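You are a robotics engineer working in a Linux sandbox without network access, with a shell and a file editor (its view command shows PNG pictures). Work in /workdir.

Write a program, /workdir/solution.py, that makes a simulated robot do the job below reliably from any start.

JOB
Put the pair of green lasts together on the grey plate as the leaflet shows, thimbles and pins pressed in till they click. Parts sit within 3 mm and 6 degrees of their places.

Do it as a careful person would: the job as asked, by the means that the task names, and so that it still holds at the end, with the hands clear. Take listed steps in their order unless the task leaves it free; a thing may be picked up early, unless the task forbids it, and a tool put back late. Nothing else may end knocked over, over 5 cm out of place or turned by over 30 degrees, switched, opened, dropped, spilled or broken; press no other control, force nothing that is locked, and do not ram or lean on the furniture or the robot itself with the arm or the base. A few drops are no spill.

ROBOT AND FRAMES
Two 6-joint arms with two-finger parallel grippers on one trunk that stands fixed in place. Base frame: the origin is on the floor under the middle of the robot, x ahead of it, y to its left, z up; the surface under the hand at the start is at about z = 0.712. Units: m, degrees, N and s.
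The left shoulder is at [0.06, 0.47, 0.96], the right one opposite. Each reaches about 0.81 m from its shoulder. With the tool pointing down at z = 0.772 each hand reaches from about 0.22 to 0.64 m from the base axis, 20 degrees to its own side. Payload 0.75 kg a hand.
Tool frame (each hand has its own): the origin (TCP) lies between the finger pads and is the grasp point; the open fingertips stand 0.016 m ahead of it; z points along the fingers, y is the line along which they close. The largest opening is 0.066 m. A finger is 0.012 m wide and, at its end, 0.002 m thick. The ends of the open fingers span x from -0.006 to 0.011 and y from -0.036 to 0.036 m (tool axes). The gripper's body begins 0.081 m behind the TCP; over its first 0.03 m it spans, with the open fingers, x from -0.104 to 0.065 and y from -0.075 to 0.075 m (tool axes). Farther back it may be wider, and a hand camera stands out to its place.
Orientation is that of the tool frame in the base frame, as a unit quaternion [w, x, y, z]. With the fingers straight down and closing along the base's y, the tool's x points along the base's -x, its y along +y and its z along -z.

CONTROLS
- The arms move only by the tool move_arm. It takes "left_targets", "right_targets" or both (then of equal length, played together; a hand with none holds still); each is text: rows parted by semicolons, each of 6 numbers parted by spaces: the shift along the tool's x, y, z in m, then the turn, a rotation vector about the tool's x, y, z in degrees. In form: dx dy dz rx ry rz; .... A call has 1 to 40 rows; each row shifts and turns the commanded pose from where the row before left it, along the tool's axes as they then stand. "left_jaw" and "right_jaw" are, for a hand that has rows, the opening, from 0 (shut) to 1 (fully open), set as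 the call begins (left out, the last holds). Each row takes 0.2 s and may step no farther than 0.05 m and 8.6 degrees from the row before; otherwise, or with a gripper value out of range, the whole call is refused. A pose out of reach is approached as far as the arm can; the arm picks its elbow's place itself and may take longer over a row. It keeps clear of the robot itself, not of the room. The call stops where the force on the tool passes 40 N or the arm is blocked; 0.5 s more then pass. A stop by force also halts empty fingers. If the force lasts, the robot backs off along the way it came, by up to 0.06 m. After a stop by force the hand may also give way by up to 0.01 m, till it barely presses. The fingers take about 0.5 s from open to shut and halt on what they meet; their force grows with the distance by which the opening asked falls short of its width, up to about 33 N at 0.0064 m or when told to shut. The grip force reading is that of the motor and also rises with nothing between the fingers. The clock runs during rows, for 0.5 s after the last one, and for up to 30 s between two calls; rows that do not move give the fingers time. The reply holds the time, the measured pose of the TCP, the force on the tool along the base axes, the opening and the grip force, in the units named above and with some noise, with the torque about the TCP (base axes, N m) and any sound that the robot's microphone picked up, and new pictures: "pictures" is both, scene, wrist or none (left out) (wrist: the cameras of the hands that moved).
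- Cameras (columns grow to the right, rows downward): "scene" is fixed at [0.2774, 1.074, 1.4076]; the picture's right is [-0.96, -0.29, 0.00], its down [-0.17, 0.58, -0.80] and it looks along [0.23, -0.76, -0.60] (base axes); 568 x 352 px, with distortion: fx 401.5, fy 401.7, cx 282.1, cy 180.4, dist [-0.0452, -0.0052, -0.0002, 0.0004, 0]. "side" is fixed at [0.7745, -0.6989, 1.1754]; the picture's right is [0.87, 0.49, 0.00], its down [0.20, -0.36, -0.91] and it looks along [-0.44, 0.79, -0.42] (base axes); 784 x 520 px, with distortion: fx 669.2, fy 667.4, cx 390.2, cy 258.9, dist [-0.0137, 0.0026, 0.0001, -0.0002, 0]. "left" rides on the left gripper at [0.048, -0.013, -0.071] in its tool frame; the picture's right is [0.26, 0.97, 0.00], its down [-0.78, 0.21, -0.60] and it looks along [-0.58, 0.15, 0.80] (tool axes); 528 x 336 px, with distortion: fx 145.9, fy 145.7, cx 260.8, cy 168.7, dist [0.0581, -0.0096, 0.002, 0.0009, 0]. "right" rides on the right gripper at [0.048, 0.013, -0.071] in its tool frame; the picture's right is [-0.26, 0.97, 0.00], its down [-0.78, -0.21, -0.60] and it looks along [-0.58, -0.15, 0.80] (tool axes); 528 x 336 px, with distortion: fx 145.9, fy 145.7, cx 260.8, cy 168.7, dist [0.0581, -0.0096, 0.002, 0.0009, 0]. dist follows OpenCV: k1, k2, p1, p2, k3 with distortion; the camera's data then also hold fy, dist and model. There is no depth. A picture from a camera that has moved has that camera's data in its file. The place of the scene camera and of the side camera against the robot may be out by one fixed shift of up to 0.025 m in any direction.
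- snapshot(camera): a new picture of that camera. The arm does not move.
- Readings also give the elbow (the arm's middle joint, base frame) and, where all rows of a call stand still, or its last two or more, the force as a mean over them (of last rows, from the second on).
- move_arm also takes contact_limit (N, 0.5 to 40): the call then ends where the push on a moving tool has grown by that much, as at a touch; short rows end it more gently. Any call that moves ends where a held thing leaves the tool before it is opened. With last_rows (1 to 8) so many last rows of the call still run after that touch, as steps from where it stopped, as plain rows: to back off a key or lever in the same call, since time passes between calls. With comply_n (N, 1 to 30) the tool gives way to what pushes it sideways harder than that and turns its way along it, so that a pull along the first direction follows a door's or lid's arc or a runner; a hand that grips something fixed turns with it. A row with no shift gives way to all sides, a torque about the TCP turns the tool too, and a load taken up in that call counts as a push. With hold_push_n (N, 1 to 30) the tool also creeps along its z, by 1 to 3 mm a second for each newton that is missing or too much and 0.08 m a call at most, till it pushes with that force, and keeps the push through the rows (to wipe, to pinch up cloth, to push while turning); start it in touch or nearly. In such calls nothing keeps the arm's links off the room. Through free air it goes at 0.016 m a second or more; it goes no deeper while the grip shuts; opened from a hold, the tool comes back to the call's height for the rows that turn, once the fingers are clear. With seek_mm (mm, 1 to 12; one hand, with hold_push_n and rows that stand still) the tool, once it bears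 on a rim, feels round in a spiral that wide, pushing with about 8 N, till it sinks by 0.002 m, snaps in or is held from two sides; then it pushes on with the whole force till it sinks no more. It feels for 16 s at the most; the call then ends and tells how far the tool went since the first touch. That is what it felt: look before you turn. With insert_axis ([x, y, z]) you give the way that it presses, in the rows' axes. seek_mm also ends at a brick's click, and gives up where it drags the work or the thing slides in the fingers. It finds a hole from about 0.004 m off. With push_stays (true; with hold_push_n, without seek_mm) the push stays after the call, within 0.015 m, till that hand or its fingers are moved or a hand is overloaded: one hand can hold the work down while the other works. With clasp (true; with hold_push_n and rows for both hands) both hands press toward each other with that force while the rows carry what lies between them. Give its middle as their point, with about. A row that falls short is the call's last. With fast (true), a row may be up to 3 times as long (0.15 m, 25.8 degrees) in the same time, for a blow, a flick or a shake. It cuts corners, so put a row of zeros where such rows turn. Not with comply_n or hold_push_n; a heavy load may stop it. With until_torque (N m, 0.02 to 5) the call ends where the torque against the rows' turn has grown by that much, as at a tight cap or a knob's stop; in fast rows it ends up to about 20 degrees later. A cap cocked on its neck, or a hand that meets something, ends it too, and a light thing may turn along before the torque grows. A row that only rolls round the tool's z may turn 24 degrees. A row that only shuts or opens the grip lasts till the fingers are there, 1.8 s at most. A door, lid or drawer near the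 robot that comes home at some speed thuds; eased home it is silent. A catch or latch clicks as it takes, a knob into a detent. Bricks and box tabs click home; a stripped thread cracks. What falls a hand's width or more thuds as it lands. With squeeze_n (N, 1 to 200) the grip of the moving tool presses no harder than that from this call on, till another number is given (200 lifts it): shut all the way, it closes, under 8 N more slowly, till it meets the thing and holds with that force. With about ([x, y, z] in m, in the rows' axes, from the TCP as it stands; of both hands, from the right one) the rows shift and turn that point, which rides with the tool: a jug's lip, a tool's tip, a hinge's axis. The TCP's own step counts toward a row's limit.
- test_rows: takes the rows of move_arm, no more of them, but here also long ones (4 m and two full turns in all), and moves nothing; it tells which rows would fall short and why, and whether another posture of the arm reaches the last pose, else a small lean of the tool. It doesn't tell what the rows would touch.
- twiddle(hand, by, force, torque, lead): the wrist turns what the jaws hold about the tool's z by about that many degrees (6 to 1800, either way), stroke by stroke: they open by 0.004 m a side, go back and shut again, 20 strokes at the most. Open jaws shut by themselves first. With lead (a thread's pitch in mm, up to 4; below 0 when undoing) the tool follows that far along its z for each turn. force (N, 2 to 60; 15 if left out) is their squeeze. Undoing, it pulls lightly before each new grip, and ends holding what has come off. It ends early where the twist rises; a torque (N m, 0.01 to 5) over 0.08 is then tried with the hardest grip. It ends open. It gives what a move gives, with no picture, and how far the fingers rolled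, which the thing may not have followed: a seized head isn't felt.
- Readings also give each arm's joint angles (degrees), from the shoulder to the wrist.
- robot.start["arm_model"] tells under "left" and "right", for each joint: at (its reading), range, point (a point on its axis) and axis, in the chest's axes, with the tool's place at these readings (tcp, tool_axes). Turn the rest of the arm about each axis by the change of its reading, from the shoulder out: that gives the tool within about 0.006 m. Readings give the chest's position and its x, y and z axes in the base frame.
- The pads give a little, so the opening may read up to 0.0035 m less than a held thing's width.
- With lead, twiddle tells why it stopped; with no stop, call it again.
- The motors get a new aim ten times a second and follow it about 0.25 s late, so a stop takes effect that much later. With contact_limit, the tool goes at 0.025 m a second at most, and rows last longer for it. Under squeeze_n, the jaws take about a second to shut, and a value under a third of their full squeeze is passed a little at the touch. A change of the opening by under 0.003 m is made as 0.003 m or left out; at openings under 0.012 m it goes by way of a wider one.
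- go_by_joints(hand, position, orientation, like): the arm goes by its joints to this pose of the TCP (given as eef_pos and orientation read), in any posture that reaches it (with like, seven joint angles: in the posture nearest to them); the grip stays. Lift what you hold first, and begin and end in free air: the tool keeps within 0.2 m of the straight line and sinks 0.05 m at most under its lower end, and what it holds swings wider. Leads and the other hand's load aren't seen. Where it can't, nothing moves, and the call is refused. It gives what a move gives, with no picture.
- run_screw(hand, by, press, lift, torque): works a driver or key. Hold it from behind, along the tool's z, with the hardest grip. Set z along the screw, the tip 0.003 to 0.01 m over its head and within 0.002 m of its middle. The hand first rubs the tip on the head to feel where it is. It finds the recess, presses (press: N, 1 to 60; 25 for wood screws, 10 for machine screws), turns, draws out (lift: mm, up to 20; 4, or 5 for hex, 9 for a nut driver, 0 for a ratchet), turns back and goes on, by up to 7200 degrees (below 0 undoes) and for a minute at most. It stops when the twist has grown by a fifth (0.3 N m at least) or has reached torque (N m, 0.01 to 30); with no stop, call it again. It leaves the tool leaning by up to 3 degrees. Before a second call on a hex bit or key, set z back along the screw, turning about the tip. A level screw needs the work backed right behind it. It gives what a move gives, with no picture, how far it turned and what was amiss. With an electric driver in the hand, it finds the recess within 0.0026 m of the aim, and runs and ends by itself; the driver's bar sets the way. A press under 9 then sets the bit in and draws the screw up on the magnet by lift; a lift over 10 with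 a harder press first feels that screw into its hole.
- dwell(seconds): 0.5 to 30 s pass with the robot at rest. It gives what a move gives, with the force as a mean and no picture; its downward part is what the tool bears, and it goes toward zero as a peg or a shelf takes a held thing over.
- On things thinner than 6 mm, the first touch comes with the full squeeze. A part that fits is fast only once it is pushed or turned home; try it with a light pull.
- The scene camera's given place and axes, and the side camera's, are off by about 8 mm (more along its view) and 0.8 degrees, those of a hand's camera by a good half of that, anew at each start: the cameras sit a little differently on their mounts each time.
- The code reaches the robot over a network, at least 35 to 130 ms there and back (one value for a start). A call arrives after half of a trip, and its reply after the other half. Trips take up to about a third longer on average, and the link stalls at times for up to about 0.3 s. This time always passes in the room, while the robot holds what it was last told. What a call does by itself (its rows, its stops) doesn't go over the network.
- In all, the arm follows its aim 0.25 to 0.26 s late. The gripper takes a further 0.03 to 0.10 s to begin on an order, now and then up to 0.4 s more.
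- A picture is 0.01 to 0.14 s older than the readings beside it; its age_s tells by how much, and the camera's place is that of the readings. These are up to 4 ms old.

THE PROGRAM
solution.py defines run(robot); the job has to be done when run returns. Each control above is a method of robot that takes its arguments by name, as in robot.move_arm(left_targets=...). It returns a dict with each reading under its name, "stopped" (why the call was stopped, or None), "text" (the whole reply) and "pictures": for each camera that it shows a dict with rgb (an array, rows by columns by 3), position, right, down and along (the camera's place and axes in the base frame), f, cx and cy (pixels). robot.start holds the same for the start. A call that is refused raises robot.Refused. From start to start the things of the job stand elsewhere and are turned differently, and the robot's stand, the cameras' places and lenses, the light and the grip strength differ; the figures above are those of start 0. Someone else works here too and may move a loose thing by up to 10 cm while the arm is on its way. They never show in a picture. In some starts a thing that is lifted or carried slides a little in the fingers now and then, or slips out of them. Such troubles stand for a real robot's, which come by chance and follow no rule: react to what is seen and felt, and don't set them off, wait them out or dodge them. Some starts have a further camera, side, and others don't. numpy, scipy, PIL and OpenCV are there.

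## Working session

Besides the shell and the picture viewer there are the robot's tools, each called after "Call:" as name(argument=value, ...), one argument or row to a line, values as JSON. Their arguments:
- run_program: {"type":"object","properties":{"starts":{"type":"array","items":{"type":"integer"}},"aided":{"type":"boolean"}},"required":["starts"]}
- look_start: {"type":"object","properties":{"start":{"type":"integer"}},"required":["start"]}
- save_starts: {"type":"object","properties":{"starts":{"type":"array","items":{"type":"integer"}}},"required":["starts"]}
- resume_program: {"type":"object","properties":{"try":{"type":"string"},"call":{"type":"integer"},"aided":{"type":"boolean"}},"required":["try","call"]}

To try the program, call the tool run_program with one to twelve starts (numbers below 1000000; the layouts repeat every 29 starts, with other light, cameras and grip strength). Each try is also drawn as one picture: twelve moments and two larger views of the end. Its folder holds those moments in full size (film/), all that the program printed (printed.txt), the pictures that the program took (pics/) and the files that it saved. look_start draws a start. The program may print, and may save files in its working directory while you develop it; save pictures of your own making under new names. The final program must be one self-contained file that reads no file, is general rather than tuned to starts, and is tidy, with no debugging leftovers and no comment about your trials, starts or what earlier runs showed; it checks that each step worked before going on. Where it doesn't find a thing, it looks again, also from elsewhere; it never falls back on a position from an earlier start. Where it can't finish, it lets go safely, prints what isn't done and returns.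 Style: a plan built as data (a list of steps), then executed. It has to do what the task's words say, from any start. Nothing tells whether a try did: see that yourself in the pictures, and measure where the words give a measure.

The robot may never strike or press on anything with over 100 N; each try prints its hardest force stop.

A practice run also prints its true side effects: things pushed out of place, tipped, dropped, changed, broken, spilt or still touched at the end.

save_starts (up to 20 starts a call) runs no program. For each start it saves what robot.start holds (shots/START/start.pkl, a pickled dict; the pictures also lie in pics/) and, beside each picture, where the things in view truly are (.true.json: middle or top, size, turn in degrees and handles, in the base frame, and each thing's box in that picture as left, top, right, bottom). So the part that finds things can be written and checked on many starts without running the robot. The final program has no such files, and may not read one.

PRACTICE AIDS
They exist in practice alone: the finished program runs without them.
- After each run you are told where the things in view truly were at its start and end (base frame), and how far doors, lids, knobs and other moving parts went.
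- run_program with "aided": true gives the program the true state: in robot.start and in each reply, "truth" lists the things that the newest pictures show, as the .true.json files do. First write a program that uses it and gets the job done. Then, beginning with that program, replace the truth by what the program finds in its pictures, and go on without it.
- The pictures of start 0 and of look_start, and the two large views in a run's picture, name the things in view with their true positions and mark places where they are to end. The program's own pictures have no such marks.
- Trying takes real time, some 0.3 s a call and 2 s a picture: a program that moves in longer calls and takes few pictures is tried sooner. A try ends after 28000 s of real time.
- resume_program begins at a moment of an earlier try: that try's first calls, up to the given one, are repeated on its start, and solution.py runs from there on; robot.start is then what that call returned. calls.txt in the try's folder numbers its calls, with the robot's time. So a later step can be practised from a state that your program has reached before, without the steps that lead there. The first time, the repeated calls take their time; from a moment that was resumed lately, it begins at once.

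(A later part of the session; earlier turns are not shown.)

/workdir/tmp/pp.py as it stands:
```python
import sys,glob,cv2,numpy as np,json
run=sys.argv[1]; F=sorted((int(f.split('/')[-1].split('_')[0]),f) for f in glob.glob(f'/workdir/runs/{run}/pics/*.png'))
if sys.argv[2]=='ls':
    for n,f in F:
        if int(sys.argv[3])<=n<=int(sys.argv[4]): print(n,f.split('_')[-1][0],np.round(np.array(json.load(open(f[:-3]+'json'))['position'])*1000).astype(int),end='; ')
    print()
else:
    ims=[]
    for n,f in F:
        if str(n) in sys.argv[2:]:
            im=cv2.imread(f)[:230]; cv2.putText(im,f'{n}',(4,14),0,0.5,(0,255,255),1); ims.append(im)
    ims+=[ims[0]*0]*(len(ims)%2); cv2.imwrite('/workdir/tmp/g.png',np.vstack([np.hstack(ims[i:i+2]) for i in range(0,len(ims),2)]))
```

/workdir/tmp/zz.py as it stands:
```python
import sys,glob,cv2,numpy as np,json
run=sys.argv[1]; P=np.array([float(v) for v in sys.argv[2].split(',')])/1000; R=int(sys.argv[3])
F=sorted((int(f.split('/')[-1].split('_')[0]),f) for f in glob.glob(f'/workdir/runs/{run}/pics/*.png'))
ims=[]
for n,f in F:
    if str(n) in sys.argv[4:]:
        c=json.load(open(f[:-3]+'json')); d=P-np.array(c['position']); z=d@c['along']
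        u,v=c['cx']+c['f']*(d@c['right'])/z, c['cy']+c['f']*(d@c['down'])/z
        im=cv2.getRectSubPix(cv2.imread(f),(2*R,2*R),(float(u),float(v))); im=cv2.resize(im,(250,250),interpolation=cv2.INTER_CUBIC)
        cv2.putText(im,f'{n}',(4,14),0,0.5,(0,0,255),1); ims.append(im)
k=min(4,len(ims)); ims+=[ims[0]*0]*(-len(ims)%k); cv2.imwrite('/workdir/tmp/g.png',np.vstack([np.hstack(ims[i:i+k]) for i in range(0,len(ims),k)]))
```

Call:
run_program(
  starts=[260,261,262,263,264,265,266,267,268,269,270,271],
)

```text
start 260: the program ran to its end; ended at 1605 s after 866 calls; force stops 0; side effects: none; picture: runs/058_start260/film.png
truly, at the start (base frame, m): heel plate middle [0.598, 0.285, 0.718], turned -134.0 degrees; left last body middle [0.543, 0.179, 0.743], turned 180.0 degrees; left instep block middle [0.373, 0.253, 0.727], turned 80.0 degrees; heel plate middle [0.6, -0.349, 0.718], turned 44.0 degrees; right last body middle [0.523, -0.126, 0.743], turned -3.0 degrees; right instep block middle [0.437, -0.204, 0.727], turned 173.0 degrees; pair tie middle [0.503, 0.3, 0.734], turned 30.0 degrees; steel thimble middle [0.458, -0.36, 0.719], turned -113.0 degrees; brass pin middle [0.468, -0.281, 0.745], turned -86.0 degrees; steel thimble middle [0.537, -0.35, 0.719], turned -174.0 degrees; brass pin middle [0.512, -0.278, 0.745], turned -86.0 degrees; pin rack middle [0.49, -0.28, 0.723], turned -86.0 degrees; pairing plate middle [0.504, 0.02, 0.727], turned -90.0 degrees; heel strap middle [0.406, 0.404, 0.765], turned to 0.0 degrees (shut 0.0, open 150.0); tie rest middle [0.503, 0.3, 0.723], turned 30.0 degrees; right shoe last middle [0.457, 0.403, 0.748], turned -2.0 degrees
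truly, at the end (base frame, m): left last body middle [0.503, 0.062, 0.756], turned -1.0 degrees; left instep block middle [0.513, 0.063, 0.771], turned -1.0 degrees; heel plate middle [0.453, -0.022, 0.728], turned -1.0 degrees; right last body middle [0.503, -0.022, 0.756], turned -1.0 degrees; right instep block middle [0.512, -0.023, 0.771], turned -1.0 degrees; pair tie middle [0.463, 0.02, 0.788], turned 90.0 degrees; steel thimble middle [0.463, -0.023, 0.774], turned -144.0 degrees; brass pin middle [0.494, -0.023, 0.772], turned 35.0 degrees; steel thimble middle [0.463, 0.063, 0.774], turned -127.0 degrees; brass pin middle [0.494, 0.063, 0.772], turned -148.0 degrees; heel strap middle [0.406, 0.404, 0.765], turned to 0.0 degrees (shut 0.0, open 150.0); heel strap middle [0.406, 0.485, 0.765], turned to 0.0 degrees (shut 0.0, open 150.0); right shoe last middle [0.457, 0.403, 0.748], turned -2.0 degrees; right lasted sandal middle [0.457, 0.401, 0.747], turned -2.0 degrees; left shoe last middle [0.457, 0.484, 0.748], turned 0.0 degrees; heel strap middle [0.399, 0.591, 0.765], turned to 0.0 degrees (shut 0.0, open 150.0)
truly, parts that move: heel strap turns from 0 (shut) to 150 (open) degrees: 0 at the start, 0 to 0 on the way, 0 at the end; heel strap turns from 0 (shut) to 150 (open) degrees: 0 at the start, 0 to 0 on the way, 0 at the end; heel strap turns from 0 (shut) to 150 (open) degrees: 0 at the start, 0 to 0 on the way, 0 at the end; heel strap turns from 0 (shut) to 150 (open) degrees: 0 at the start, 0 to 0 on the way, 0 at the end
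Both lasts are put together and tied.

start 261: the program ran to its end; ended at 1698 s after 958 calls; force stops 0; side effects: none; picture: runs/058_start261/film.png
truly, at the start (base frame, m): heel plate middle [0.535, 0.26, 0.718], turned 24.0 degrees; left last body middle [0.449, 0.161, 0.744], turned 1.0 degrees; left instep block middle [0.445, 0.239, 0.727], turned 3.0 degrees; heel plate middle [0.333, -0.005, 0.718], turned -8.0 degrees; right last body middle [0.422, -0.118, 0.744], turned 1.0 degrees; right instep block middle [0.457, -0.199, 0.727], turned 1.0 degrees; pair tie middle [0.4, 0.308, 0.734], turned -2.0 degrees; steel thimble middle [0.533, -0.179, 0.719], turned 14.0 degrees; brass pin middle [0.437, -0.306, 0.745], turned -101.0 degrees; steel thimble middle [0.324, -0.207, 0.719], turned 143.0 degrees; brass pin middle [0.48, -0.314, 0.745], turned -101.0 degrees; pairing plate middle [0.454, 0.02, 0.727], turned -90.0 degrees; tie rest middle [0.4, 0.308, 0.723], turned -2.0 degrees; pin rack middle [0.459, -0.31, 0.723], turned -101.0 degrees; heel strap middle [0.356, 0.404, 0.765], turned to 0.0 degrees (shut 0.0, open 150.0); right shoe last middle [0.407, 0.403, 0.748], turned -2.0 degrees
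truly, at the end (base frame, m): heel plate middle [0.403, 0.062, 0.728], turned -1.0 degrees; left last body middle [0.453, 0.06, 0.755], turned -2.0 degrees; left instep block middle [0.463, 0.061, 0.771], turned -2.0 degrees; heel plate middle [0.403, -0.024, 0.728], turned -1.0 degrees; right last body middle [0.453, -0.024, 0.755], turned -1.0 degrees; right instep block middle [0.462, -0.026, 0.771], turned 0.0 degrees; pair tie middle [0.413, 0.019, 0.788], turned 90.0 degrees; steel thimble middle [0.413, 0.062, 0.774], turned 166.0 degrees; brass pin middle [0.444, 0.061, 0.772], turned 48.0 degrees; steel thimble middle [0.413, -0.024, 0.774], turned -118.0 degrees; brass pin middle [0.444, -0.025, 0.772], turned -175.0 degrees; heel strap middle [0.356, 0.404, 0.765], turned to 0.0 degrees (shut 0.0, open 150.0); heel strap middle [0.356, 0.485, 0.765], turned to 0.0 degrees (shut 0.0, open 150.0); right shoe last middle [0.407, 0.403, 0.748], turned -2.0 degrees; tie rest middle [0.4, 0.308, 0.723], turned -3.0 degrees; right lasted sandal middle [0.407, 0.401, 0.747], turned -2.0 degrees
truly, parts that move: heel strap turns from 0 (shut) to 150 (open) degrees: 0 at the start, 0 to 0 on the way, 0 at the end; heel strap turns from 0 (shut) to 150 (open) degrees: 0 at the start, 0 to 0 on the way, 0 at the end; heel strap turns from 0 (shut) to 150 (open) degrees: 0 at the start, 0 to 0 on the way, 0 at the end
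Both lasts are put together and tied.

start 262: the program ran to its end; ended at 1737 s after 935 calls; force stops 0; side effects: none; picture: runs/058_start262/film.png
truly, at the start (base frame, m): heel plate middle [0.416, 0.197, 0.718], turned 13.0 degrees; left last body middle [0.306, 0.177, 0.744], turned 3.0 degrees; left instep block middle [0.304, 0.252, 0.727], turned 0.0 degrees; heel plate middle [0.242, -0.218, 0.718], turned -160.0 degrees; right last body middle [0.375, -0.129, 0.744], turned 6.0 degrees; right instep block middle [0.324, -0.213, 0.727], turned 1.0 degrees; pair tie middle [0.373, 0.32, 0.734], turned -7.0 degrees; steel thimble middle [0.267, -0.339, 0.719], turned 91.0 degrees; brass pin middle [0.332, -0.275, 0.745], turned -90.0 degrees; steel thimble middle [0.243, -0.124, 0.719], turned -148.0 degrees; brass pin middle [0.376, -0.275, 0.745], turned -90.0 degrees; tie rest middle [0.373, 0.32, 0.723], turned -7.0 degrees; pairing plate middle [0.354, 0.02, 0.727], turned -90.0 degrees; right shoe last middle [0.585, 0.181, 0.749], turned 3.0 degrees; heel strap middle [0.256, 0.404, 0.765], turned to 0.0 degrees (shut 0.0, open 150.0); right shoe last middle [0.307, 0.403, 0.748], turned -2.0 degrees
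truly, at the end (base frame, m): heel plate middle [0.304, 0.062, 0.728], turned 0.0 degrees; left last body middle [0.354, 0.062, 0.756], turned 1.0 degrees; left instep block middle [0.363, 0.063, 0.771], turned 1.0 degrees; heel plate middle [0.303, -0.024, 0.728], turned 0.0 degrees; right last body middle [0.354, -0.024, 0.755], turned 0.0 degrees; right instep block middle [0.363, -0.025, 0.771], turned 0.0 degrees; pair tie middle [0.314, 0.018, 0.788], turned -90.0 degrees; steel thimble middle [0.314, -0.024, 0.774], turned -19.0 degrees; brass pin middle [0.345, -0.024, 0.772], turned 165.0 degrees; steel thimble middle [0.314, 0.062, 0.774], turned -148.0 degrees; brass pin middle [0.345, 0.063, 0.772], turned 75.0 degrees; heel strap middle [0.256, 0.404, 0.765], turned to 0.0 degrees (shut 0.0, open 150.0); right shoe last middle [0.307, 0.403, 0.748], turned -2.0 degrees; heel strap middle [0.256, 0.485, 0.765], turned to 0.0 degrees (shut 0.0, open 150.0); right lasted sandal middle [0.307, 0.401, 0.747], turned -2.0 degrees; left shoe last middle [0.307, 0.484, 0.748], turned 0.0 degrees
truly, parts that move: heel strap turns from 0 (shut) to 150 (open) degrees: 0 at the start, 0 to 0 on the way, 0 at the end; heel strap turns from 0 (shut) to 150 (open) degrees: 0 at the start, 0 to 0 on the way, 0 at the end; heel strap turns from 0 (shut) to 150 (open) degrees: 0 at the start, 0 to 0 on the way, 0 at the end
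Both lasts are put together and tied.

start 263: the program ran to its end; ended at 2257 s after 1088 calls; force stops 0; side effects: none; picture: runs/058_start263/film.png
truly, at the start (base frame, m): heel plate middle [0.432, 0.351, 0.718], turned -136.0 degrees; left last body middle [0.442, 0.272, 0.744], turned -6.0 degrees; left instep block middle [0.347, 0.371, 0.727], turned 10.0 degrees; heel plate middle [0.383, -0.284, 0.718], turned 112.0 degrees; right last body middle [0.486, -0.062, 0.743], turned 95.0 degrees; right instep block middle [0.395, -0.085, 0.727], turned 14.0 degrees; pair tie middle [0.466, 0.409, 0.734], turned 5.0 degrees; steel thimble middle [0.485, -0.239, 0.719], turned -80.0 degrees; brass pin middle [0.451, -0.18, 0.745], turned -85.0 degrees; steel thimble middle [0.373, -0.01, 0.719], turned 120.0 degrees; brass pin middle [0.494, -0.177, 0.745], turned -85.0 degrees; pairing plate middle [0.454, 0.12, 0.727], turned -90.0 degrees; pin rack middle [0.473, -0.178, 0.723], turned -85.0 degrees; tie rest middle [0.466, 0.409, 0.723], turned 5.0 degrees; heel strap middle [0.356, 0.504, 0.765], turned to 0.0 degrees (shut 0.0, open 150.0); right shoe last middle [0.407, 0.503, 0.748], turned -2.0 degrees
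truly, at the end (base frame, m): left last body middle [0.454, 0.16, 0.755], turned -1.0 degrees; left instep block middle [0.463, 0.161, 0.771], turned 0.0 degrees; heel plate middle [0.403, 0.077, 0.728], turned 1.0 degrees; right last body middle [0.453, 0.078, 0.756], turned 1.0 degrees; right instep block middle [0.463, 0.077, 0.771], turned 2.0 degrees; pair tie middle [0.413, 0.119, 0.788], turned -90.0 degrees; steel thimble middle [0.413, 0.077, 0.774], turned -158.0 degrees; brass pin middle [0.444, 0.077, 0.772], turned 16.0 degrees; steel thimble middle [0.413, 0.162, 0.774], turned -167.0 degrees; brass pin middle [0.444, 0.161, 0.772], turned -121.0 degrees; heel strap middle [0.356, 0.504, 0.765], turned to 0.0 degrees (shut 0.0, open 150.0); right shoe last middle [0.407, 0.503, 0.748], turned -2.0 degrees; heel strap middle [0.356, 0.585, 0.765], turned to 0.0 degrees (shut 0.0, open 150.0); right lasted sandal middle [0.407, 0.501, 0.747], turned -2.0 degrees; tie rest middle [0.466, 0.409, 0.723], turned 5.0 degrees; left shoe last middle [0.407, 0.584, 0.748], turned 0.0 degrees
truly, parts that move: heel strap turns from 0 (shut) to 150 (open) degrees: 0 at the start, 0 to 0 on the way, 0 at the end; heel strap turns from 0 (shut) to 150 (open) degrees: 0 at the start, 0 to 0 on the way, 0 at the end; heel strap turns from 0 (shut) to 150 (open) degrees: 0 at the start, 0 to 0 on the way, 0 at the end
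Both lasts are put together and tied.

start 264: the program ran to its end; ended at 1754 s after 954 calls; force stops 0; side effects: none; picture: runs/058_start264/film.png
truly, at the start (base frame, m): heel plate middle [0.532, 0.302, 0.718], turned 38.0 degrees; left last body middle [0.432, 0.222, 0.744], turned -8.0 degrees; left instep block middle [0.367, 0.307, 0.727], turned -5.0 degrees; heel plate middle [0.483, -0.145, 0.718], turned 170.0 degrees; right last body middle [0.46, -0.068, 0.744], turned 1.0 degrees; right instep block middle [0.383, -0.161, 0.727], turned 1.0 degrees; pair tie middle [0.449, 0.364, 0.734], turned -1.0 degrees; steel thimble middle [0.42, -0.358, 0.719], turned 112.0 degrees; brass pin middle [0.457, -0.267, 0.745], turned -90.0 degrees; steel thimble middle [0.337, -0.236, 0.719], turned -152.0 degrees; brass pin middle [0.501, -0.267, 0.745], turned -90.0 degrees; pairing plate middle [0.454, 0.07, 0.727], turned -90.0 degrees; tie rest middle [0.449, 0.364, 0.723], turned -1.0 degrees; heel strap middle [0.356, 0.454, 0.765], turned to 0.0 degrees (shut 0.0, open 150.0); pin rack middle [0.479, -0.267, 0.723], turned -90.0 degrees; right shoe last middle [0.407, 0.453, 0.748], turned -2.0 degrees
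truly, at the end (base frame, m): heel plate middle [0.403, 0.113, 0.728], turned 1.0 degrees; left last body middle [0.453, 0.112, 0.756], turned 1.0 degrees; left instep block middle [0.462, 0.113, 0.771], turned 2.0 degrees; right last body middle [0.455, 0.028, 0.756], turned 1.0 degrees; right instep block middle [0.464, 0.027, 0.771], turned 2.0 degrees; pair tie middle [0.413, 0.069, 0.788], turned -89.0 degrees; steel thimble middle [0.414, 0.027, 0.774], turned -70.0 degrees; brass pin middle [0.444, 0.113, 0.772], turned 25.0 degrees; steel thimble middle [0.413, 0.112, 0.774], turned -86.0 degrees; brass pin middle [0.445, 0.027, 0.772], turned 0.0 degrees; heel strap middle [0.356, 0.454, 0.765], turned to 0.0 degrees (shut 0.0, open 150.0); right shoe last middle [0.407, 0.453, 0.748], turned -2.0 degrees; heel strap middle [0.356, 0.535, 0.765], turned to 0.0 degrees (shut 0.0, open 150.0); right lasted sandal middle [0.407, 0.451, 0.747], turned -2.0 degrees; tie rest middle [0.449, 0.365, 0.723], turned -2.0 degrees; left shoe last middle [0.407, 0.534, 0.748], turned 0.0 degrees
truly, parts that move: heel strap turns from 0 (shut) to 150 (open) degrees: 0 at the start, 0 to 0 on the way, 0 at the end; heel strap turns from 0 (shut) to 150 (open) degrees: 0 at the start, 0 to 0 on the way, 0 at the end; heel strap turns from 0 (shut) to 150 (open) degrees: 0 at the start, 0 to 0 on the way, 0 at the end
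Both lasts are put together and tied.

start 265: the program ran to its end; ended at 1782 s after 953 calls; force stops 0; side effects: none; picture: runs/058_start265/film.png
truly, at the start (base frame, m): heel plate middle [0.37, 0.257, 0.718], turned -9.0 degrees; left last body middle [0.301, 0.176, 0.744], turned 4.0 degrees; left instep block middle [0.295, 0.276, 0.727], turned 18.0 degrees; heel plate middle [0.265, -0.109, 0.718], turned 165.0 degrees; right last body middle [0.389, -0.143, 0.743], turned -1.0 degrees; right instep block middle [0.424, -0.38, 0.727], turned -14.0 degrees; pair tie middle [0.415, 0.331, 0.734], turned 0.0 degrees; steel thimble middle [0.251, -0.21, 0.719], turned 169.0 degrees; brass pin middle [0.332, -0.275, 0.745], turned -90.0 degrees; steel thimble middle [0.35, -0.219, 0.719], turned 159.0 degrees; brass pin middle [0.376, -0.275, 0.745], turned -90.0 degrees; pin rack middle [0.354, -0.275, 0.723], turned -90.0 degrees; tie rest middle [0.415, 0.331, 0.723], turned 0.0 degrees; right shoe last middle [0.585, 0.181, 0.749], turned 3.0 degrees; right shoe last middle [0.307, 0.403, 0.748], turned -2.0 degrees; pairing plate middle [0.354, 0.02, 0.727], turned -90.0 degrees
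truly, at the end (base frame, m): heel plate middle [0.304, 0.062, 0.728], turned 1.0 degrees; left last body middle [0.354, 0.06, 0.755], turned 0.0 degrees; left instep block middle [0.363, 0.061, 0.771], turned 1.0 degrees; heel plate middle [0.303, -0.023, 0.728], turned 0.0 degrees; right last body middle [0.353, -0.022, 0.756], turned 1.0 degrees; right instep block middle [0.362, -0.023, 0.771], turned 1.0 degrees; pair tie middle [0.314, 0.019, 0.788], turned -91.0 degrees; steel thimble middle [0.313, 0.061, 0.774], turned -73.0 degrees; brass pin middle [0.344, 0.061, 0.772], turned 168.0 degrees; brass pin middle [0.344, -0.023, 0.772], turned 165.0 degrees; heel strap middle [0.256, 0.404, 0.765], turned to 0.0 degrees (shut 0.0, open 150.0); right shoe last middle [0.307, 0.403, 0.748], turned -2.0 degrees; heel strap middle [0.256, 0.485, 0.765], turned to 0.0 degrees (shut 0.0, open 150.0); right lasted sandal middle [0.307, 0.401, 0.747], turned -2.0 degrees; left shoe last middle [0.307, 0.484, 0.748], turned 0.0 degrees; pin rack middle [0.355, -0.274, 0.723], turned -90.0 degrees
truly, parts that move: heel strap turns from 0 (shut) to 150 (open) degrees: 0 at the start, 0 to 0 on the way, 0 at the end; heel strap turns from 0 (shut) to 150 (open) degrees: 0 at the start, 0 to 0 on the way, 0 at the end; heel strap turns from 0 (shut) to 150 (open) degrees: 0 at the start, 0 to 0 on the way, 0 at the end
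Both lasts are put together and tied.

start 266: the program ran to its end; ended at 1554 s after 813 calls; force stops 0; side effects: none; picture: runs/058_start266/film.png
truly, at the start (base frame, m): heel plate middle [0.291, 0.067, 0.718], turned 39.0 degrees; left last body middle [0.421, 0.077, 0.744], turned 4.0 degrees; left instep block middle [0.443, 0.159, 0.727], turned 4.0 degrees; heel plate middle [0.461, -0.327, 0.718], turned -94.0 degrees; right last body middle [0.404, -0.231, 0.744], turned 0.0 degrees; right instep block middle [0.289, -0.302, 0.727], turned -91.0 degrees; pair tie middle [0.377, 0.226, 0.734], turned 6.0 degrees; steel thimble middle [0.395, -0.524, 0.719], turned -152.0 degrees; brass pin middle [0.389, -0.41, 0.745], turned -85.0 degrees; steel thimble middle [0.383, -0.313, 0.719], turned 172.0 degrees; brass pin middle [0.433, -0.406, 0.745], turned -85.0 degrees; pin rack middle [0.411, -0.408, 0.723], turned -85.0 degrees; pairing plate middle [0.404, -0.08, 0.727], turned -90.0 degrees; tie rest middle [0.377, 0.226, 0.723], turned 6.0 degrees; right insole middle [0.63, -0.33, 0.72], turned 0.0 degrees; last cradle middle [0.64, -0.445, 0.74], turned 0.0 degrees
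truly, at the end (base frame, m): heel plate middle [0.353, -0.037, 0.728], turned 0.0 degrees; left last body middle [0.403, -0.038, 0.756], turned 0.0 degrees; left instep block middle [0.412, -0.037, 0.771], turned -1.0 degrees; heel plate middle [0.353, -0.123, 0.728], turned -1.0 degrees; right last body middle [0.403, -0.123, 0.756], turned -1.0 degrees; right instep block middle [0.413, -0.124, 0.771], turned -2.0 degrees; pair tie middle [0.363, -0.081, 0.788], turned 90.0 degrees; steel thimble middle [0.363, -0.123, 0.774], turned -15.0 degrees; brass pin middle [0.394, -0.124, 0.772], turned 144.0 degrees; steel thimble middle [0.362, -0.037, 0.774], turned -173.0 degrees; brass pin middle [0.393, -0.037, 0.772], turned -177.0 degrees; heel strap middle [0.306, 0.385, 0.765], turned to 0.0 degrees (shut 0.0, open 150.0); heel strap middle [0.306, 0.304, 0.765], turned to 0.0 degrees (shut 0.0, open 150.0); heel strap middle [0.299, 0.491, 0.765], turned to 0.0 degrees (shut 0.0, open 150.0); left shoe last middle [0.357, 0.384, 0.748], turned 0.0 degrees; right shoe last middle [0.357, 0.303, 0.748], turned -2.0 degrees
truly, parts that move: heel strap turns from 0 (shut) to 150 (open) degrees: 0 at the start, 0 to 0 on the way, 0 at the end; heel strap turns from 0 (shut) to 150 (open) degrees: 0 at the start, 0 to 0 on the way, 0 at the end; heel strap turns from 0 (shut) to 150 (open) degrees: 0 at the start, 0 to 0 on the way, 0 at the end; heel strap turns from 0 (shut) to 150 (open) degrees: 0 at the start, 0 to 0 on the way, 0 at the end
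Both lasts are put together and tied.

start 267: the program ran to its end; ended at 1804 s after 903 calls; force stops 0; side effects: none; picture: runs/058_start267/film.png
truly, at the start (base frame, m): heel plate middle [0.46, 0.195, 0.718], turned -2.0 degrees; left last body middle [0.431, 0.125, 0.744], turned -2.0 degrees; left instep block middle [0.31, 0.182, 0.727], turned -77.0 degrees; heel plate middle [0.439, -0.409, 0.718], turned 120.0 degrees; right last body middle [0.367, -0.178, 0.744], turned 6.0 degrees; right instep block middle [0.365, -0.256, 0.727], turned 2.0 degrees; pair tie middle [0.366, 0.262, 0.734], turned 11.0 degrees; steel thimble middle [0.287, -0.4, 0.719], turned -95.0 degrees; brass pin middle [0.379, -0.329, 0.745], turned -89.0 degrees; steel thimble middle [0.316, -0.436, 0.719], turned 98.0 degrees; brass pin middle [0.423, -0.328, 0.745], turned -89.0 degrees; pairing plate middle [0.404, -0.03, 0.727], turned -90.0 degrees; tie rest middle [0.366, 0.262, 0.723], turned 11.0 degrees; right shoe last middle [0.635, 0.131, 0.749], turned 3.0 degrees; heel strap middle [0.306, 0.354, 0.765], turned to 0.0 degrees (shut 0.0, open 150.0); left shoe last middle [0.64, 0.039, 0.749], turned -3.0 degrees
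truly, at the end (base frame, m): heel plate middle [0.353, 0.012, 0.728], turned 0.0 degrees; left last body middle [0.403, 0.012, 0.756], turned 0.0 degrees; left instep block middle [0.412, 0.012, 0.771], turned 1.0 degrees; heel plate middle [0.353, -0.073, 0.728], turned 1.0 degrees; right last body middle [0.403, -0.072, 0.756], turned 1.0 degrees; right instep block middle [0.412, -0.072, 0.771], turned 0.0 degrees; pair tie middle [0.362, -0.031, 0.788], turned 90.0 degrees; steel thimble middle [0.362, -0.073, 0.774], turned -58.0 degrees; brass pin middle [0.393, -0.072, 0.772], turned 162.0 degrees; steel thimble middle [0.362, 0.012, 0.774], turned -113.0 degrees; brass pin middle [0.393, 0.012, 0.772], turned -163.0 degrees; heel strap middle [0.306, 0.354, 0.765], turned to 0.0 degrees (shut 0.0, open 150.0); heel strap middle [0.306, 0.435, 0.765], turned to 0.0 degrees (shut 0.0, open 150.0); right shoe last middle [0.357, 0.353, 0.748], turned -2.0 degrees; left shoe last middle [0.357, 0.434, 0.748], turned 0.0 degrees; right lasted sandal middle [0.357, 0.351, 0.747], turned -2.0 degrees
truly, parts that move: heel strap turns from 0 (shut) to 150 (open) degrees: 0 at the start, 0 to 0 on the way, 0 at the end; heel strap turns from 0 (shut) to 150 (open) degrees: 0 at the start, 0 to 0 on the way, 0 at the end; heel strap turns from 0 (shut) to 150 (open) degrees: 0 at the start, 0 to 0 on the way, 0 at the end
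Both lasts are put together and tied.

start 268: the program ran to its end; ended at 1980 s after 1059 calls; force stops 0; side effects: none; picture: runs/058_start268/film.png
truly, at the start (base frame, m): heel plate middle [0.519, 0.287, 0.718], turned -144.0 degrees; left last body middle [0.444, 0.164, 0.744], turned -3.0 degrees; left instep block middle [0.419, 0.246, 0.727], turned 15.0 degrees; heel plate middle [0.54, -0.213, 0.718], turned -47.0 degrees; right last body middle [0.464, -0.124, 0.743], turned -174.0 degrees; right instep block middle [0.507, -0.316, 0.727], turned -80.0 degrees; pair tie middle [0.421, 0.312, 0.734], turned -6.0 degrees; steel thimble middle [0.343, -0.169, 0.719], turned 157.0 degrees; brass pin middle [0.389, -0.241, 0.745], turned -88.0 degrees; steel thimble middle [0.443, -0.337, 0.719], turned 127.0 degrees; brass pin middle [0.433, -0.24, 0.745], turned -88.0 degrees; tie rest middle [0.421, 0.312, 0.723], turned -6.0 degrees; heel strap middle [0.356, 0.404, 0.765], turned to 0.0 degrees (shut 0.0, open 150.0); pin rack middle [0.411, -0.24, 0.723], turned -88.0 degrees; pairing plate middle [0.454, 0.02, 0.727], turned -90.0 degrees; right shoe last middle [0.407, 0.403, 0.748], turned -2.0 degrees
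truly, at the end (base frame, m): heel plate middle [0.403, 0.062, 0.728], turned 0.0 degrees; left last body middle [0.453, 0.061, 0.756], turned 0.0 degrees; left instep block middle [0.462, 0.062, 0.771], turned 0.0 degrees; right last body middle [0.454, -0.024, 0.755], turned -1.0 degrees; right instep block middle [0.463, -0.025, 0.771], turned 0.0 degrees; pair tie middle [0.413, 0.018, 0.788], turned -90.0 degrees; steel thimble middle [0.413, 0.062, 0.774], turned -91.0 degrees; brass pin middle [0.444, -0.025, 0.772], turned 149.0 degrees; steel thimble middle [0.413, -0.024, 0.774], turned -146.0 degrees; brass pin middle [0.444, 0.062, 0.772], turned -157.0 degrees; heel strap middle [0.356, 0.404, 0.765], turned to 0.0 degrees (shut 0.0, open 150.0); heel strap middle [0.356, 0.485, 0.765], turned to 0.0 degrees (shut 0.0, open 150.0); right shoe last middle [0.407, 0.403, 0.748], turned -2.0 degrees; left shoe last middle [0.407, 0.484, 0.748], turned 0.0 degrees; right lasted sandal middle [0.407, 0.401, 0.747], turned -2.0 degrees; tie rest middle [0.421, 0.313, 0.723], turned -6.0 degrees
truly, parts that move: heel strap turns from 0 (shut) to 150 (open) degrees: 0 at the start, 0 to 0 on the way, 0 at the end; heel strap turns from 0 (shut) to 150 (open) degrees: 0 at the start, 0 to 0 on the way, 0 at the end; heel strap turns from 0 (shut) to 150 (open) degrees: 0 at the start, 0 to 0 on the way, 0 at the end
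To fit the right pin: the right pin is not where it was
Both lasts are put together and tied.

start 269: the program ran to its end; ended at 1908 s after 982 calls; force stops 0; side effects: none; picture: runs/058_start269/film.png
truly, at the start (base frame, m): heel plate middle [0.389, 0.295, 0.718], turned 147.0 degrees; left last body middle [0.41, 0.216, 0.744], turned -2.0 degrees; left instep block middle [0.291, 0.231, 0.727], turned 99.0 degrees; heel plate middle [0.314, -0.336, 0.718], turned 55.0 degrees; right last body middle [0.38, -0.106, 0.743], turned 9.0 degrees; right instep block middle [0.453, -0.29, 0.727], turned -149.0 degrees; pair tie middle [0.403, 0.364, 0.734], turned 2.0 degrees; steel thimble middle [0.337, -0.269, 0.719], turned -113.0 degrees; brass pin middle [0.412, -0.212, 0.745], turned -88.0 degrees; steel thimble middle [0.27, -0.175, 0.719], turned 85.0 degrees; brass pin middle [0.456, -0.21, 0.745], turned -88.0 degrees; tie rest middle [0.403, 0.364, 0.723], turned 2.0 degrees; heel strap middle [0.306, 0.454, 0.765], turned to 0.0 degrees (shut 0.0, open 150.0); right shoe last middle [0.357, 0.453, 0.748], turned -2.0 degrees; right lasted sandal middle [0.357, 0.451, 0.747], turned -2.0 degrees; right shoe last middle [0.636, 0.231, 0.749], turned 3.0 degrees
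truly, at the end (base frame, m): heel plate middle [0.353, 0.113, 0.728], turned 0.0 degrees; left last body middle [0.403, 0.112, 0.756], turned 0.0 degrees; left instep block middle [0.412, 0.113, 0.771], turned 0.0 degrees; heel plate middle [0.353, 0.026, 0.728], turned -1.0 degrees; right last body middle [0.404, 0.027, 0.756], turned -1.0 degrees; right instep block middle [0.413, 0.025, 0.771], turned 0.0 degrees; pair tie middle [0.363, 0.069, 0.788], turned -89.0 degrees; steel thimble middle [0.363, 0.026, 0.774], turned -74.0 degrees; brass pin middle [0.394, 0.026, 0.772], turned 50.0 degrees; steel thimble middle [0.362, 0.113, 0.774], turned -14.0 degrees; brass pin middle [0.393, 0.113, 0.773], turned -134.0 degrees; heel strap middle [0.306, 0.454, 0.765], turned to 0.0 degrees (shut 0.0, open 150.0); right shoe last middle [0.357, 0.453, 0.748], turned -2.0 degrees; heel strap middle [0.306, 0.535, 0.765], turned to 0.0 degrees (shut 0.0, open 150.0); right lasted sandal middle [0.357, 0.451, 0.747], turned -2.0 degrees; tie rest middle [0.403, 0.364, 0.723], turned 2.0 degrees
truly, parts that move: heel strap turns from 0 (shut) to 150 (open) degrees: 0 at the start, 0 to 0 on the way, 0 at the end; heel strap turns from 0 (shut) to 150 (open) degrees: 0 at the start, 0 to 0 on the way, 0 at the end; heel strap turns from 0 (shut) to 150 (open) degrees: 0 at the start, 0 to 0 on the way, 0 at the end
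To fit the left body: the left arm was stopped: stopped in row 6 (left hand): the held thing left the tool; the commanded pose is now the measured one
Both lasts are put together and tied.

start 270: the program ran to its end; ended at 1583 s after 828 calls; force stops 0; side effects: none; picture: runs/058_start270/film.png
truly, at the start (base frame, m): heel plate middle [0.523, 0.237, 0.718], turned 35.0 degrees; left last body middle [0.438, 0.162, 0.744], turned 2.0 degrees; left instep block middle [0.378, 0.25, 0.727], turned 1.0 degrees; heel plate middle [0.54, -0.189, 0.718], turned -20.0 degrees; right last body middle [0.415, -0.127, 0.744], turned 0.0 degrees; right instep block middle [0.555, -0.376, 0.727], turned 97.0 degrees; pair tie middle [0.468, 0.314, 0.734], turned 5.0 degrees; steel thimble middle [0.39, -0.193, 0.719], turned 172.0 degrees; brass pin middle [0.411, -0.29, 0.745], turned -88.0 degrees; steel thimble middle [0.455, -0.412, 0.719], turned -173.0 degrees; brass pin middle [0.455, -0.289, 0.745], turned -88.0 degrees; pin rack middle [0.433, -0.289, 0.723], turned -88.0 degrees; pairing plate middle [0.454, 0.02, 0.727], turned -90.0 degrees; heel strap middle [0.356, 0.404, 0.765], turned to 0.0 degrees (shut 0.0, open 150.0); tie rest middle [0.468, 0.314, 0.723], turned 5.0 degrees; sandal upper middle [0.69, -0.07, 0.723], its own corners [[0.638, -0.157, 0.719], [0.765, -0.119, 0.719], [0.765, -0.021, 0.719], [0.623, 0.017, 0.719]], 100% lying open
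truly, at the end (base frame, m): heel plate middle [0.403, 0.063, 0.728], turned 0.0 degrees; left last body middle [0.453, 0.062, 0.756], turned -1.0 degrees; left instep block middle [0.462, 0.063, 0.771], turned -1.0 degrees; heel plate middle [0.403, -0.024, 0.728], turned 0.0 degrees; right last body middle [0.453, -0.023, 0.756], turned 0.0 degrees; right instep block middle [0.462, -0.023, 0.771], turned -1.0 degrees; pair tie middle [0.413, 0.02, 0.788], turned 90.0 degrees; steel thimble middle [0.413, 0.063, 0.774], turned -116.0 degrees; brass pin middle [0.444, -0.024, 0.773], turned 62.0 degrees; steel thimble middle [0.413, -0.023, 0.774], turned -101.0 degrees; brass pin middle [0.444, 0.063, 0.772], turned -141.0 degrees; heel strap middle [0.356, 0.404, 0.765], turned to 0.0 degrees (shut 0.0, open 150.0); heel strap middle [0.356, 0.485, 0.765], turned to 0.0 degrees (shut 0.0, open 150.0); right shoe last middle [0.407, 0.403, 0.748], turned -2.0 degrees; right lasted sandal middle [0.407, 0.401, 0.747], turned -2.0 degrees; left shoe last middle [0.407, 0.484, 0.748], turned 0.0 degrees
truly, parts that move: heel strap turns from 0 (shut) to 150 (open) degrees: 0 at the start, 0 to 0 on the way, 0 at the end; heel strap turns from 0 (shut) to 150 (open) degrees: 0 at the start, 0 to 0 on the way, 0 at the end; heel strap turns from 0 (shut) to 150 (open) degrees: 0 at the start, 0 to 0 on the way, 0 at the end
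Both lasts are put together and tied.

start 271: the program ran to its end; ended at 1690 s after 925 calls; force stops 0; side effects: none; picture: runs/058_start271/film.png
truly, at the start (base frame, m): heel plate middle [0.446, 0.21, 0.718], turned -65.0 degrees; left last body middle [0.436, 0.125, 0.744], turned 11.0 degrees; left instep block middle [0.345, 0.233, 0.727], turned 11.0 degrees; heel plate middle [0.311, -0.164, 0.718], turned -70.0 degrees; right last body middle [0.433, -0.226, 0.744], turned 19.0 degrees; right instep block middle [0.337, -0.403, 0.727], turned 48.0 degrees; pair tie middle [0.47, 0.269, 0.734], turned 0.0 degrees; steel thimble middle [0.307, -0.25, 0.719], turned 118.0 degrees; brass pin middle [0.382, -0.325, 0.745], turned -90.0 degrees; steel thimble middle [0.408, -0.405, 0.719], turned -141.0 degrees; brass pin middle [0.426, -0.325, 0.745], turned -90.0 degrees; tie rest middle [0.47, 0.269, 0.723], turned 0.0 degrees; pairing plate middle [0.404, -0.03, 0.727], turned -90.0 degrees; heel strap middle [0.306, 0.354, 0.765], turned to 0.0 degrees (shut 0.0, open 150.0); right shoe last middle [0.357, 0.353, 0.748], turned -2.0 degrees; right shoe last middle [0.635, 0.131, 0.749], turned 3.0 degrees
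truly, at the end (base frame, m): heel plate middle [0.353, 0.012, 0.728], turned 0.0 degrees; left last body middle [0.403, 0.011, 0.756], turned 0.0 degrees; left instep block middle [0.412, 0.012, 0.771], turned 1.0 degrees; heel plate middle [0.353, -0.073, 0.728], turned 1.0 degrees; right last body middle [0.403, -0.072, 0.756], turned 1.0 degrees; right instep block middle [0.412, -0.073, 0.771], turned 1.0 degrees; pair tie middle [0.363, -0.031, 0.788], turned -91.0 degrees; steel thimble middle [0.363, 0.012, 0.774], turned -132.0 degrees; brass pin middle [0.393, -0.073, 0.773], turned 175.0 degrees; steel thimble middle [0.362, -0.073, 0.774], turned -41.0 degrees; brass pin middle [0.394, 0.012, 0.772], turned 80.0 degrees; heel strap middle [0.306, 0.354, 0.765], turned to 0.0 degrees (shut 0.0, open 150.0); heel strap middle [0.306, 0.435, 0.765], turned to 0.0 degrees (shut 0.0, open 150.0); right shoe last middle [0.357, 0.353, 0.748], turned -2.0 degrees; left shoe last middle [0.357, 0.434, 0.748], turned 0.0 degrees; right lasted sandal middle [0.357, 0.351, 0.747], turned -2.0 degrees
truly, parts that move: heel strap turns from 0 (shut) to 150 (open) degrees: 0 at the start, 0 to 0 on the way, 0 at the end; heel strap turns from 0 (shut) to 150 (open) degrees: 0 at the start, 0 to 0 on the way, 0 at the end; heel strap turns from 0 (shut) to 150 (open) degrees: 0 at the start, 0 to 0 on the way, 0 at the end
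To press the left thimble: the left thimble is not in its hole
Both lasts are put together and tied.
```

```bash
cd /workdir; cat > tmp/endv.py <<'E'
import sys,glob,cv2,numpy as np,json
ims=[]
for d in sorted(glob.glob(f'/workdir/runs/{sys.argv[1]}_*')):
    F=sorted((int(f.split('/')[-1].split('_')[0]),f) for f in glob.glob(d+'/pics/*.png'))
    im=cv2.imread(F[-2][1])[0:200,120:400]; im=cv2.resize(im,None,fx=1.15,fy=1.15,interpolation=cv2.INTER_CUBIC); cv2.putText(im,d[-3:],(4,16),0,0.6,(0,0,255),2); ims.append(im)
ims+=[ims[0]*0]*(-len(ims)%4); cv2.imwrite('/workdir/tmp/g.png',np.vstack([np.hstack(ims[i:i+4]) for i in range(0,len(ims),4)]))
E
python3 tmp/endv.py 058; grep -n go_by runs/058_start271/calls.txt | awk '{print $1}' | cut -d: -f1 | tr '\n' ' '; echo; python3 tmp/pp.py 058_start271 ls 440 520
```

```text
1 2 37 76 89 116 194 294 354 462 470 497 572 628 735 771 833 864 925 
455 r [354 -67 854]; 458 r [ 421 -156  899]; 461 r [386 -93 919]; 463 r [ 313 -308  819]; 466 r [ 293 -262  833]; 470 r [ 378 -228  864]; 472 r [ 380 -226  805]; 475 r [ 380 -226  781]; 485 r [ 379 -228  776]; 487 r [ 378 -229  796]; 490 r [382 -43 907]; 492 r [383 -45 898]; 495 r [385 -45 891]; 506 r [383 -43 878]; 509 r [382 -43 906]; 514 l [326  43 890]; 517 l [328  42 881]; 
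```

View /workdir/tmp/g.png

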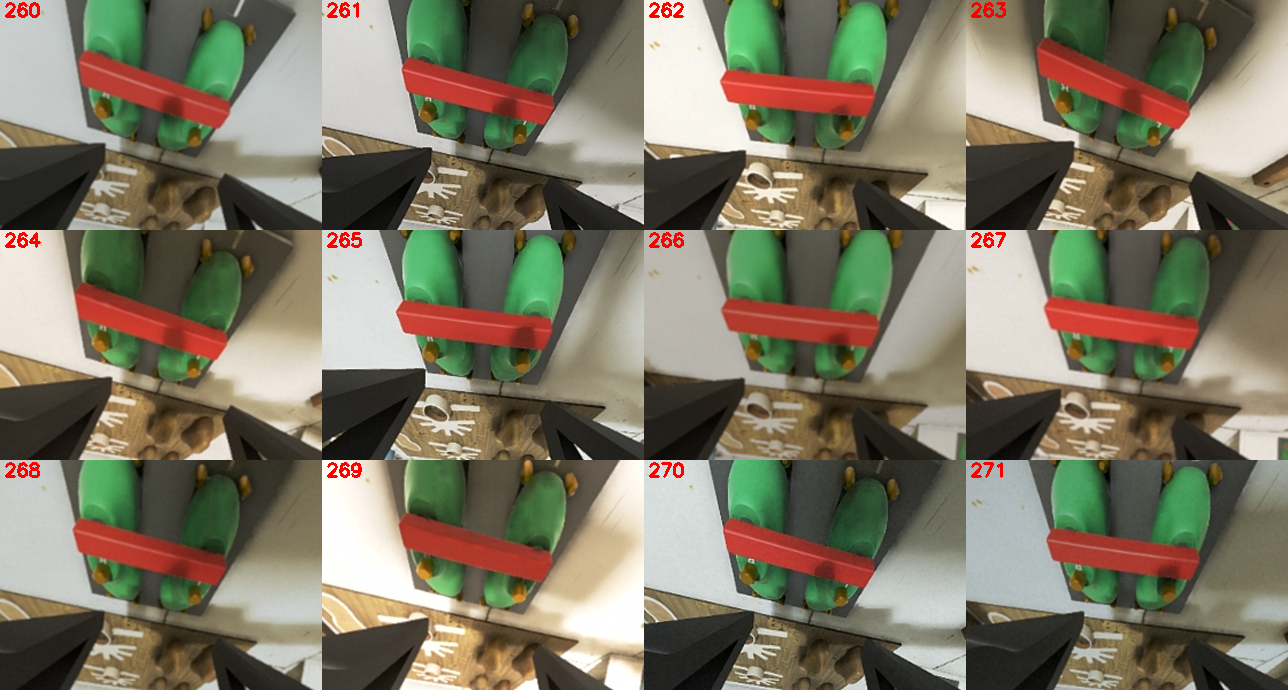

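```bash
cd /workdir; python3 tmp/pp.py 058_start271 ls 509 560;  python3 tmp/pp.py 058_start268 ls 860 960; python3 tmp/zz.py 058_start271 363,12,790 40 509 514 517 $(ls runs/058_start271/pics | grep png | cut -d_ -f1 | awk '$1>517 && $1<545' | head -5); cp tmp/g.png tmp/g1.png
```

```text
509 r [382 -43 906]; 514 l [326  43 890]; 517 l [328  42 881]; 522 l [302  22 884]; 524 l [358  28 896]; 525 l [358  28 896]; 527 l [331  43 895]; 530 l [327  41 884]; 550 r [ 384 -463  818]; 553 r [ 386 -417  856]; 557 r [ 476 -371  858]; 560 r [ 473 -366  804]; 
870 r [478 -42 876]; 873 r [470 -93 899]; 875 r [455 -28 912]; 877 r [ 422 -304  867]; 880 r [ 420 -245  884]; 882 r [ 474 -313  856]; 885 r [ 472 -313  848]; 887 r [ 472 -312  822]; 896 r [ 472 -313  815]; 903 r [ 475 -314  857]; 905 r [394  -1 912]; 908 r [394  -4 898]; 912 r [392  -3 893]; 913 l [279 167 873]; 922 r [394  -3 870]; 923 l [279 167 873]; 926 l [279 167 873]; 927 r [394  -2 900]; 933 l [401  78 933]; 936 l [400  80 919]; 
```

View /workdir/tmp/g1.png

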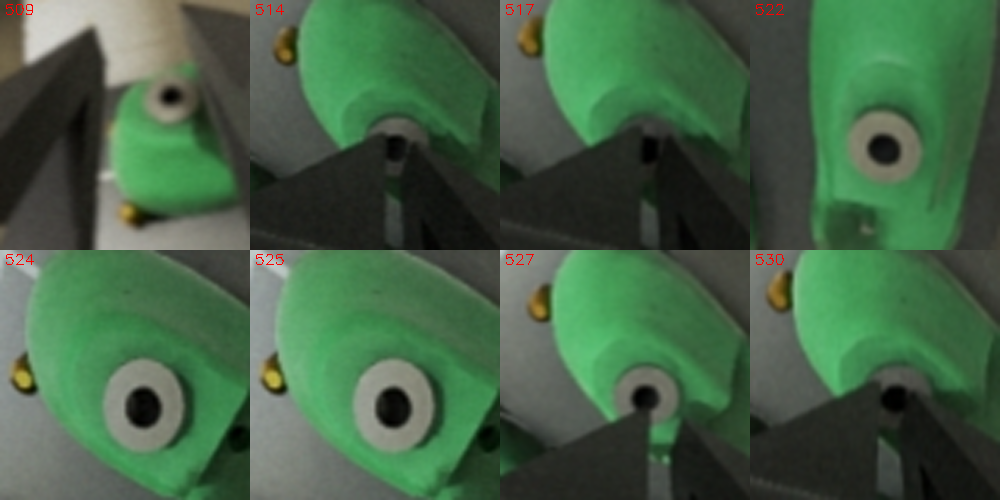

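```bash
cd /workdir; python3 tmp/pp.py 058_start268 ls 960 1030; python3 tmp/pp.py 058_start268 $(ls runs/058_start268/pics | grep png | cut -d_ -f1 | sort -n | awk '$1>960' | head -8)
```

```text
964 r [ 384 -305  869]; 966 r [ 378 -246  884]; 969 r [ 459 -276  868]; 975 r [ 386 -304  869]; 977 r [ 380 -246  884]; 980 r [ 459 -273  868]; 983 r [ 457 -275  859]; 985 r [ 456 -276  833]; 989 r [ 456 -274  829]; 995 r [ 462 -273  871]; 997 r [384 -61 926]; 1000 r [386 -63 914]; 1004 r [386 -64 908]; 1005 l [323  79 869]; 1017 r [386 -64 883]; 1018 l [323  79 869]; 1021 l [323  79 869]; 1022 r [386 -63 913]; 1028 r [491 -34 928]; 1030 r [492 -34 918]; 
```

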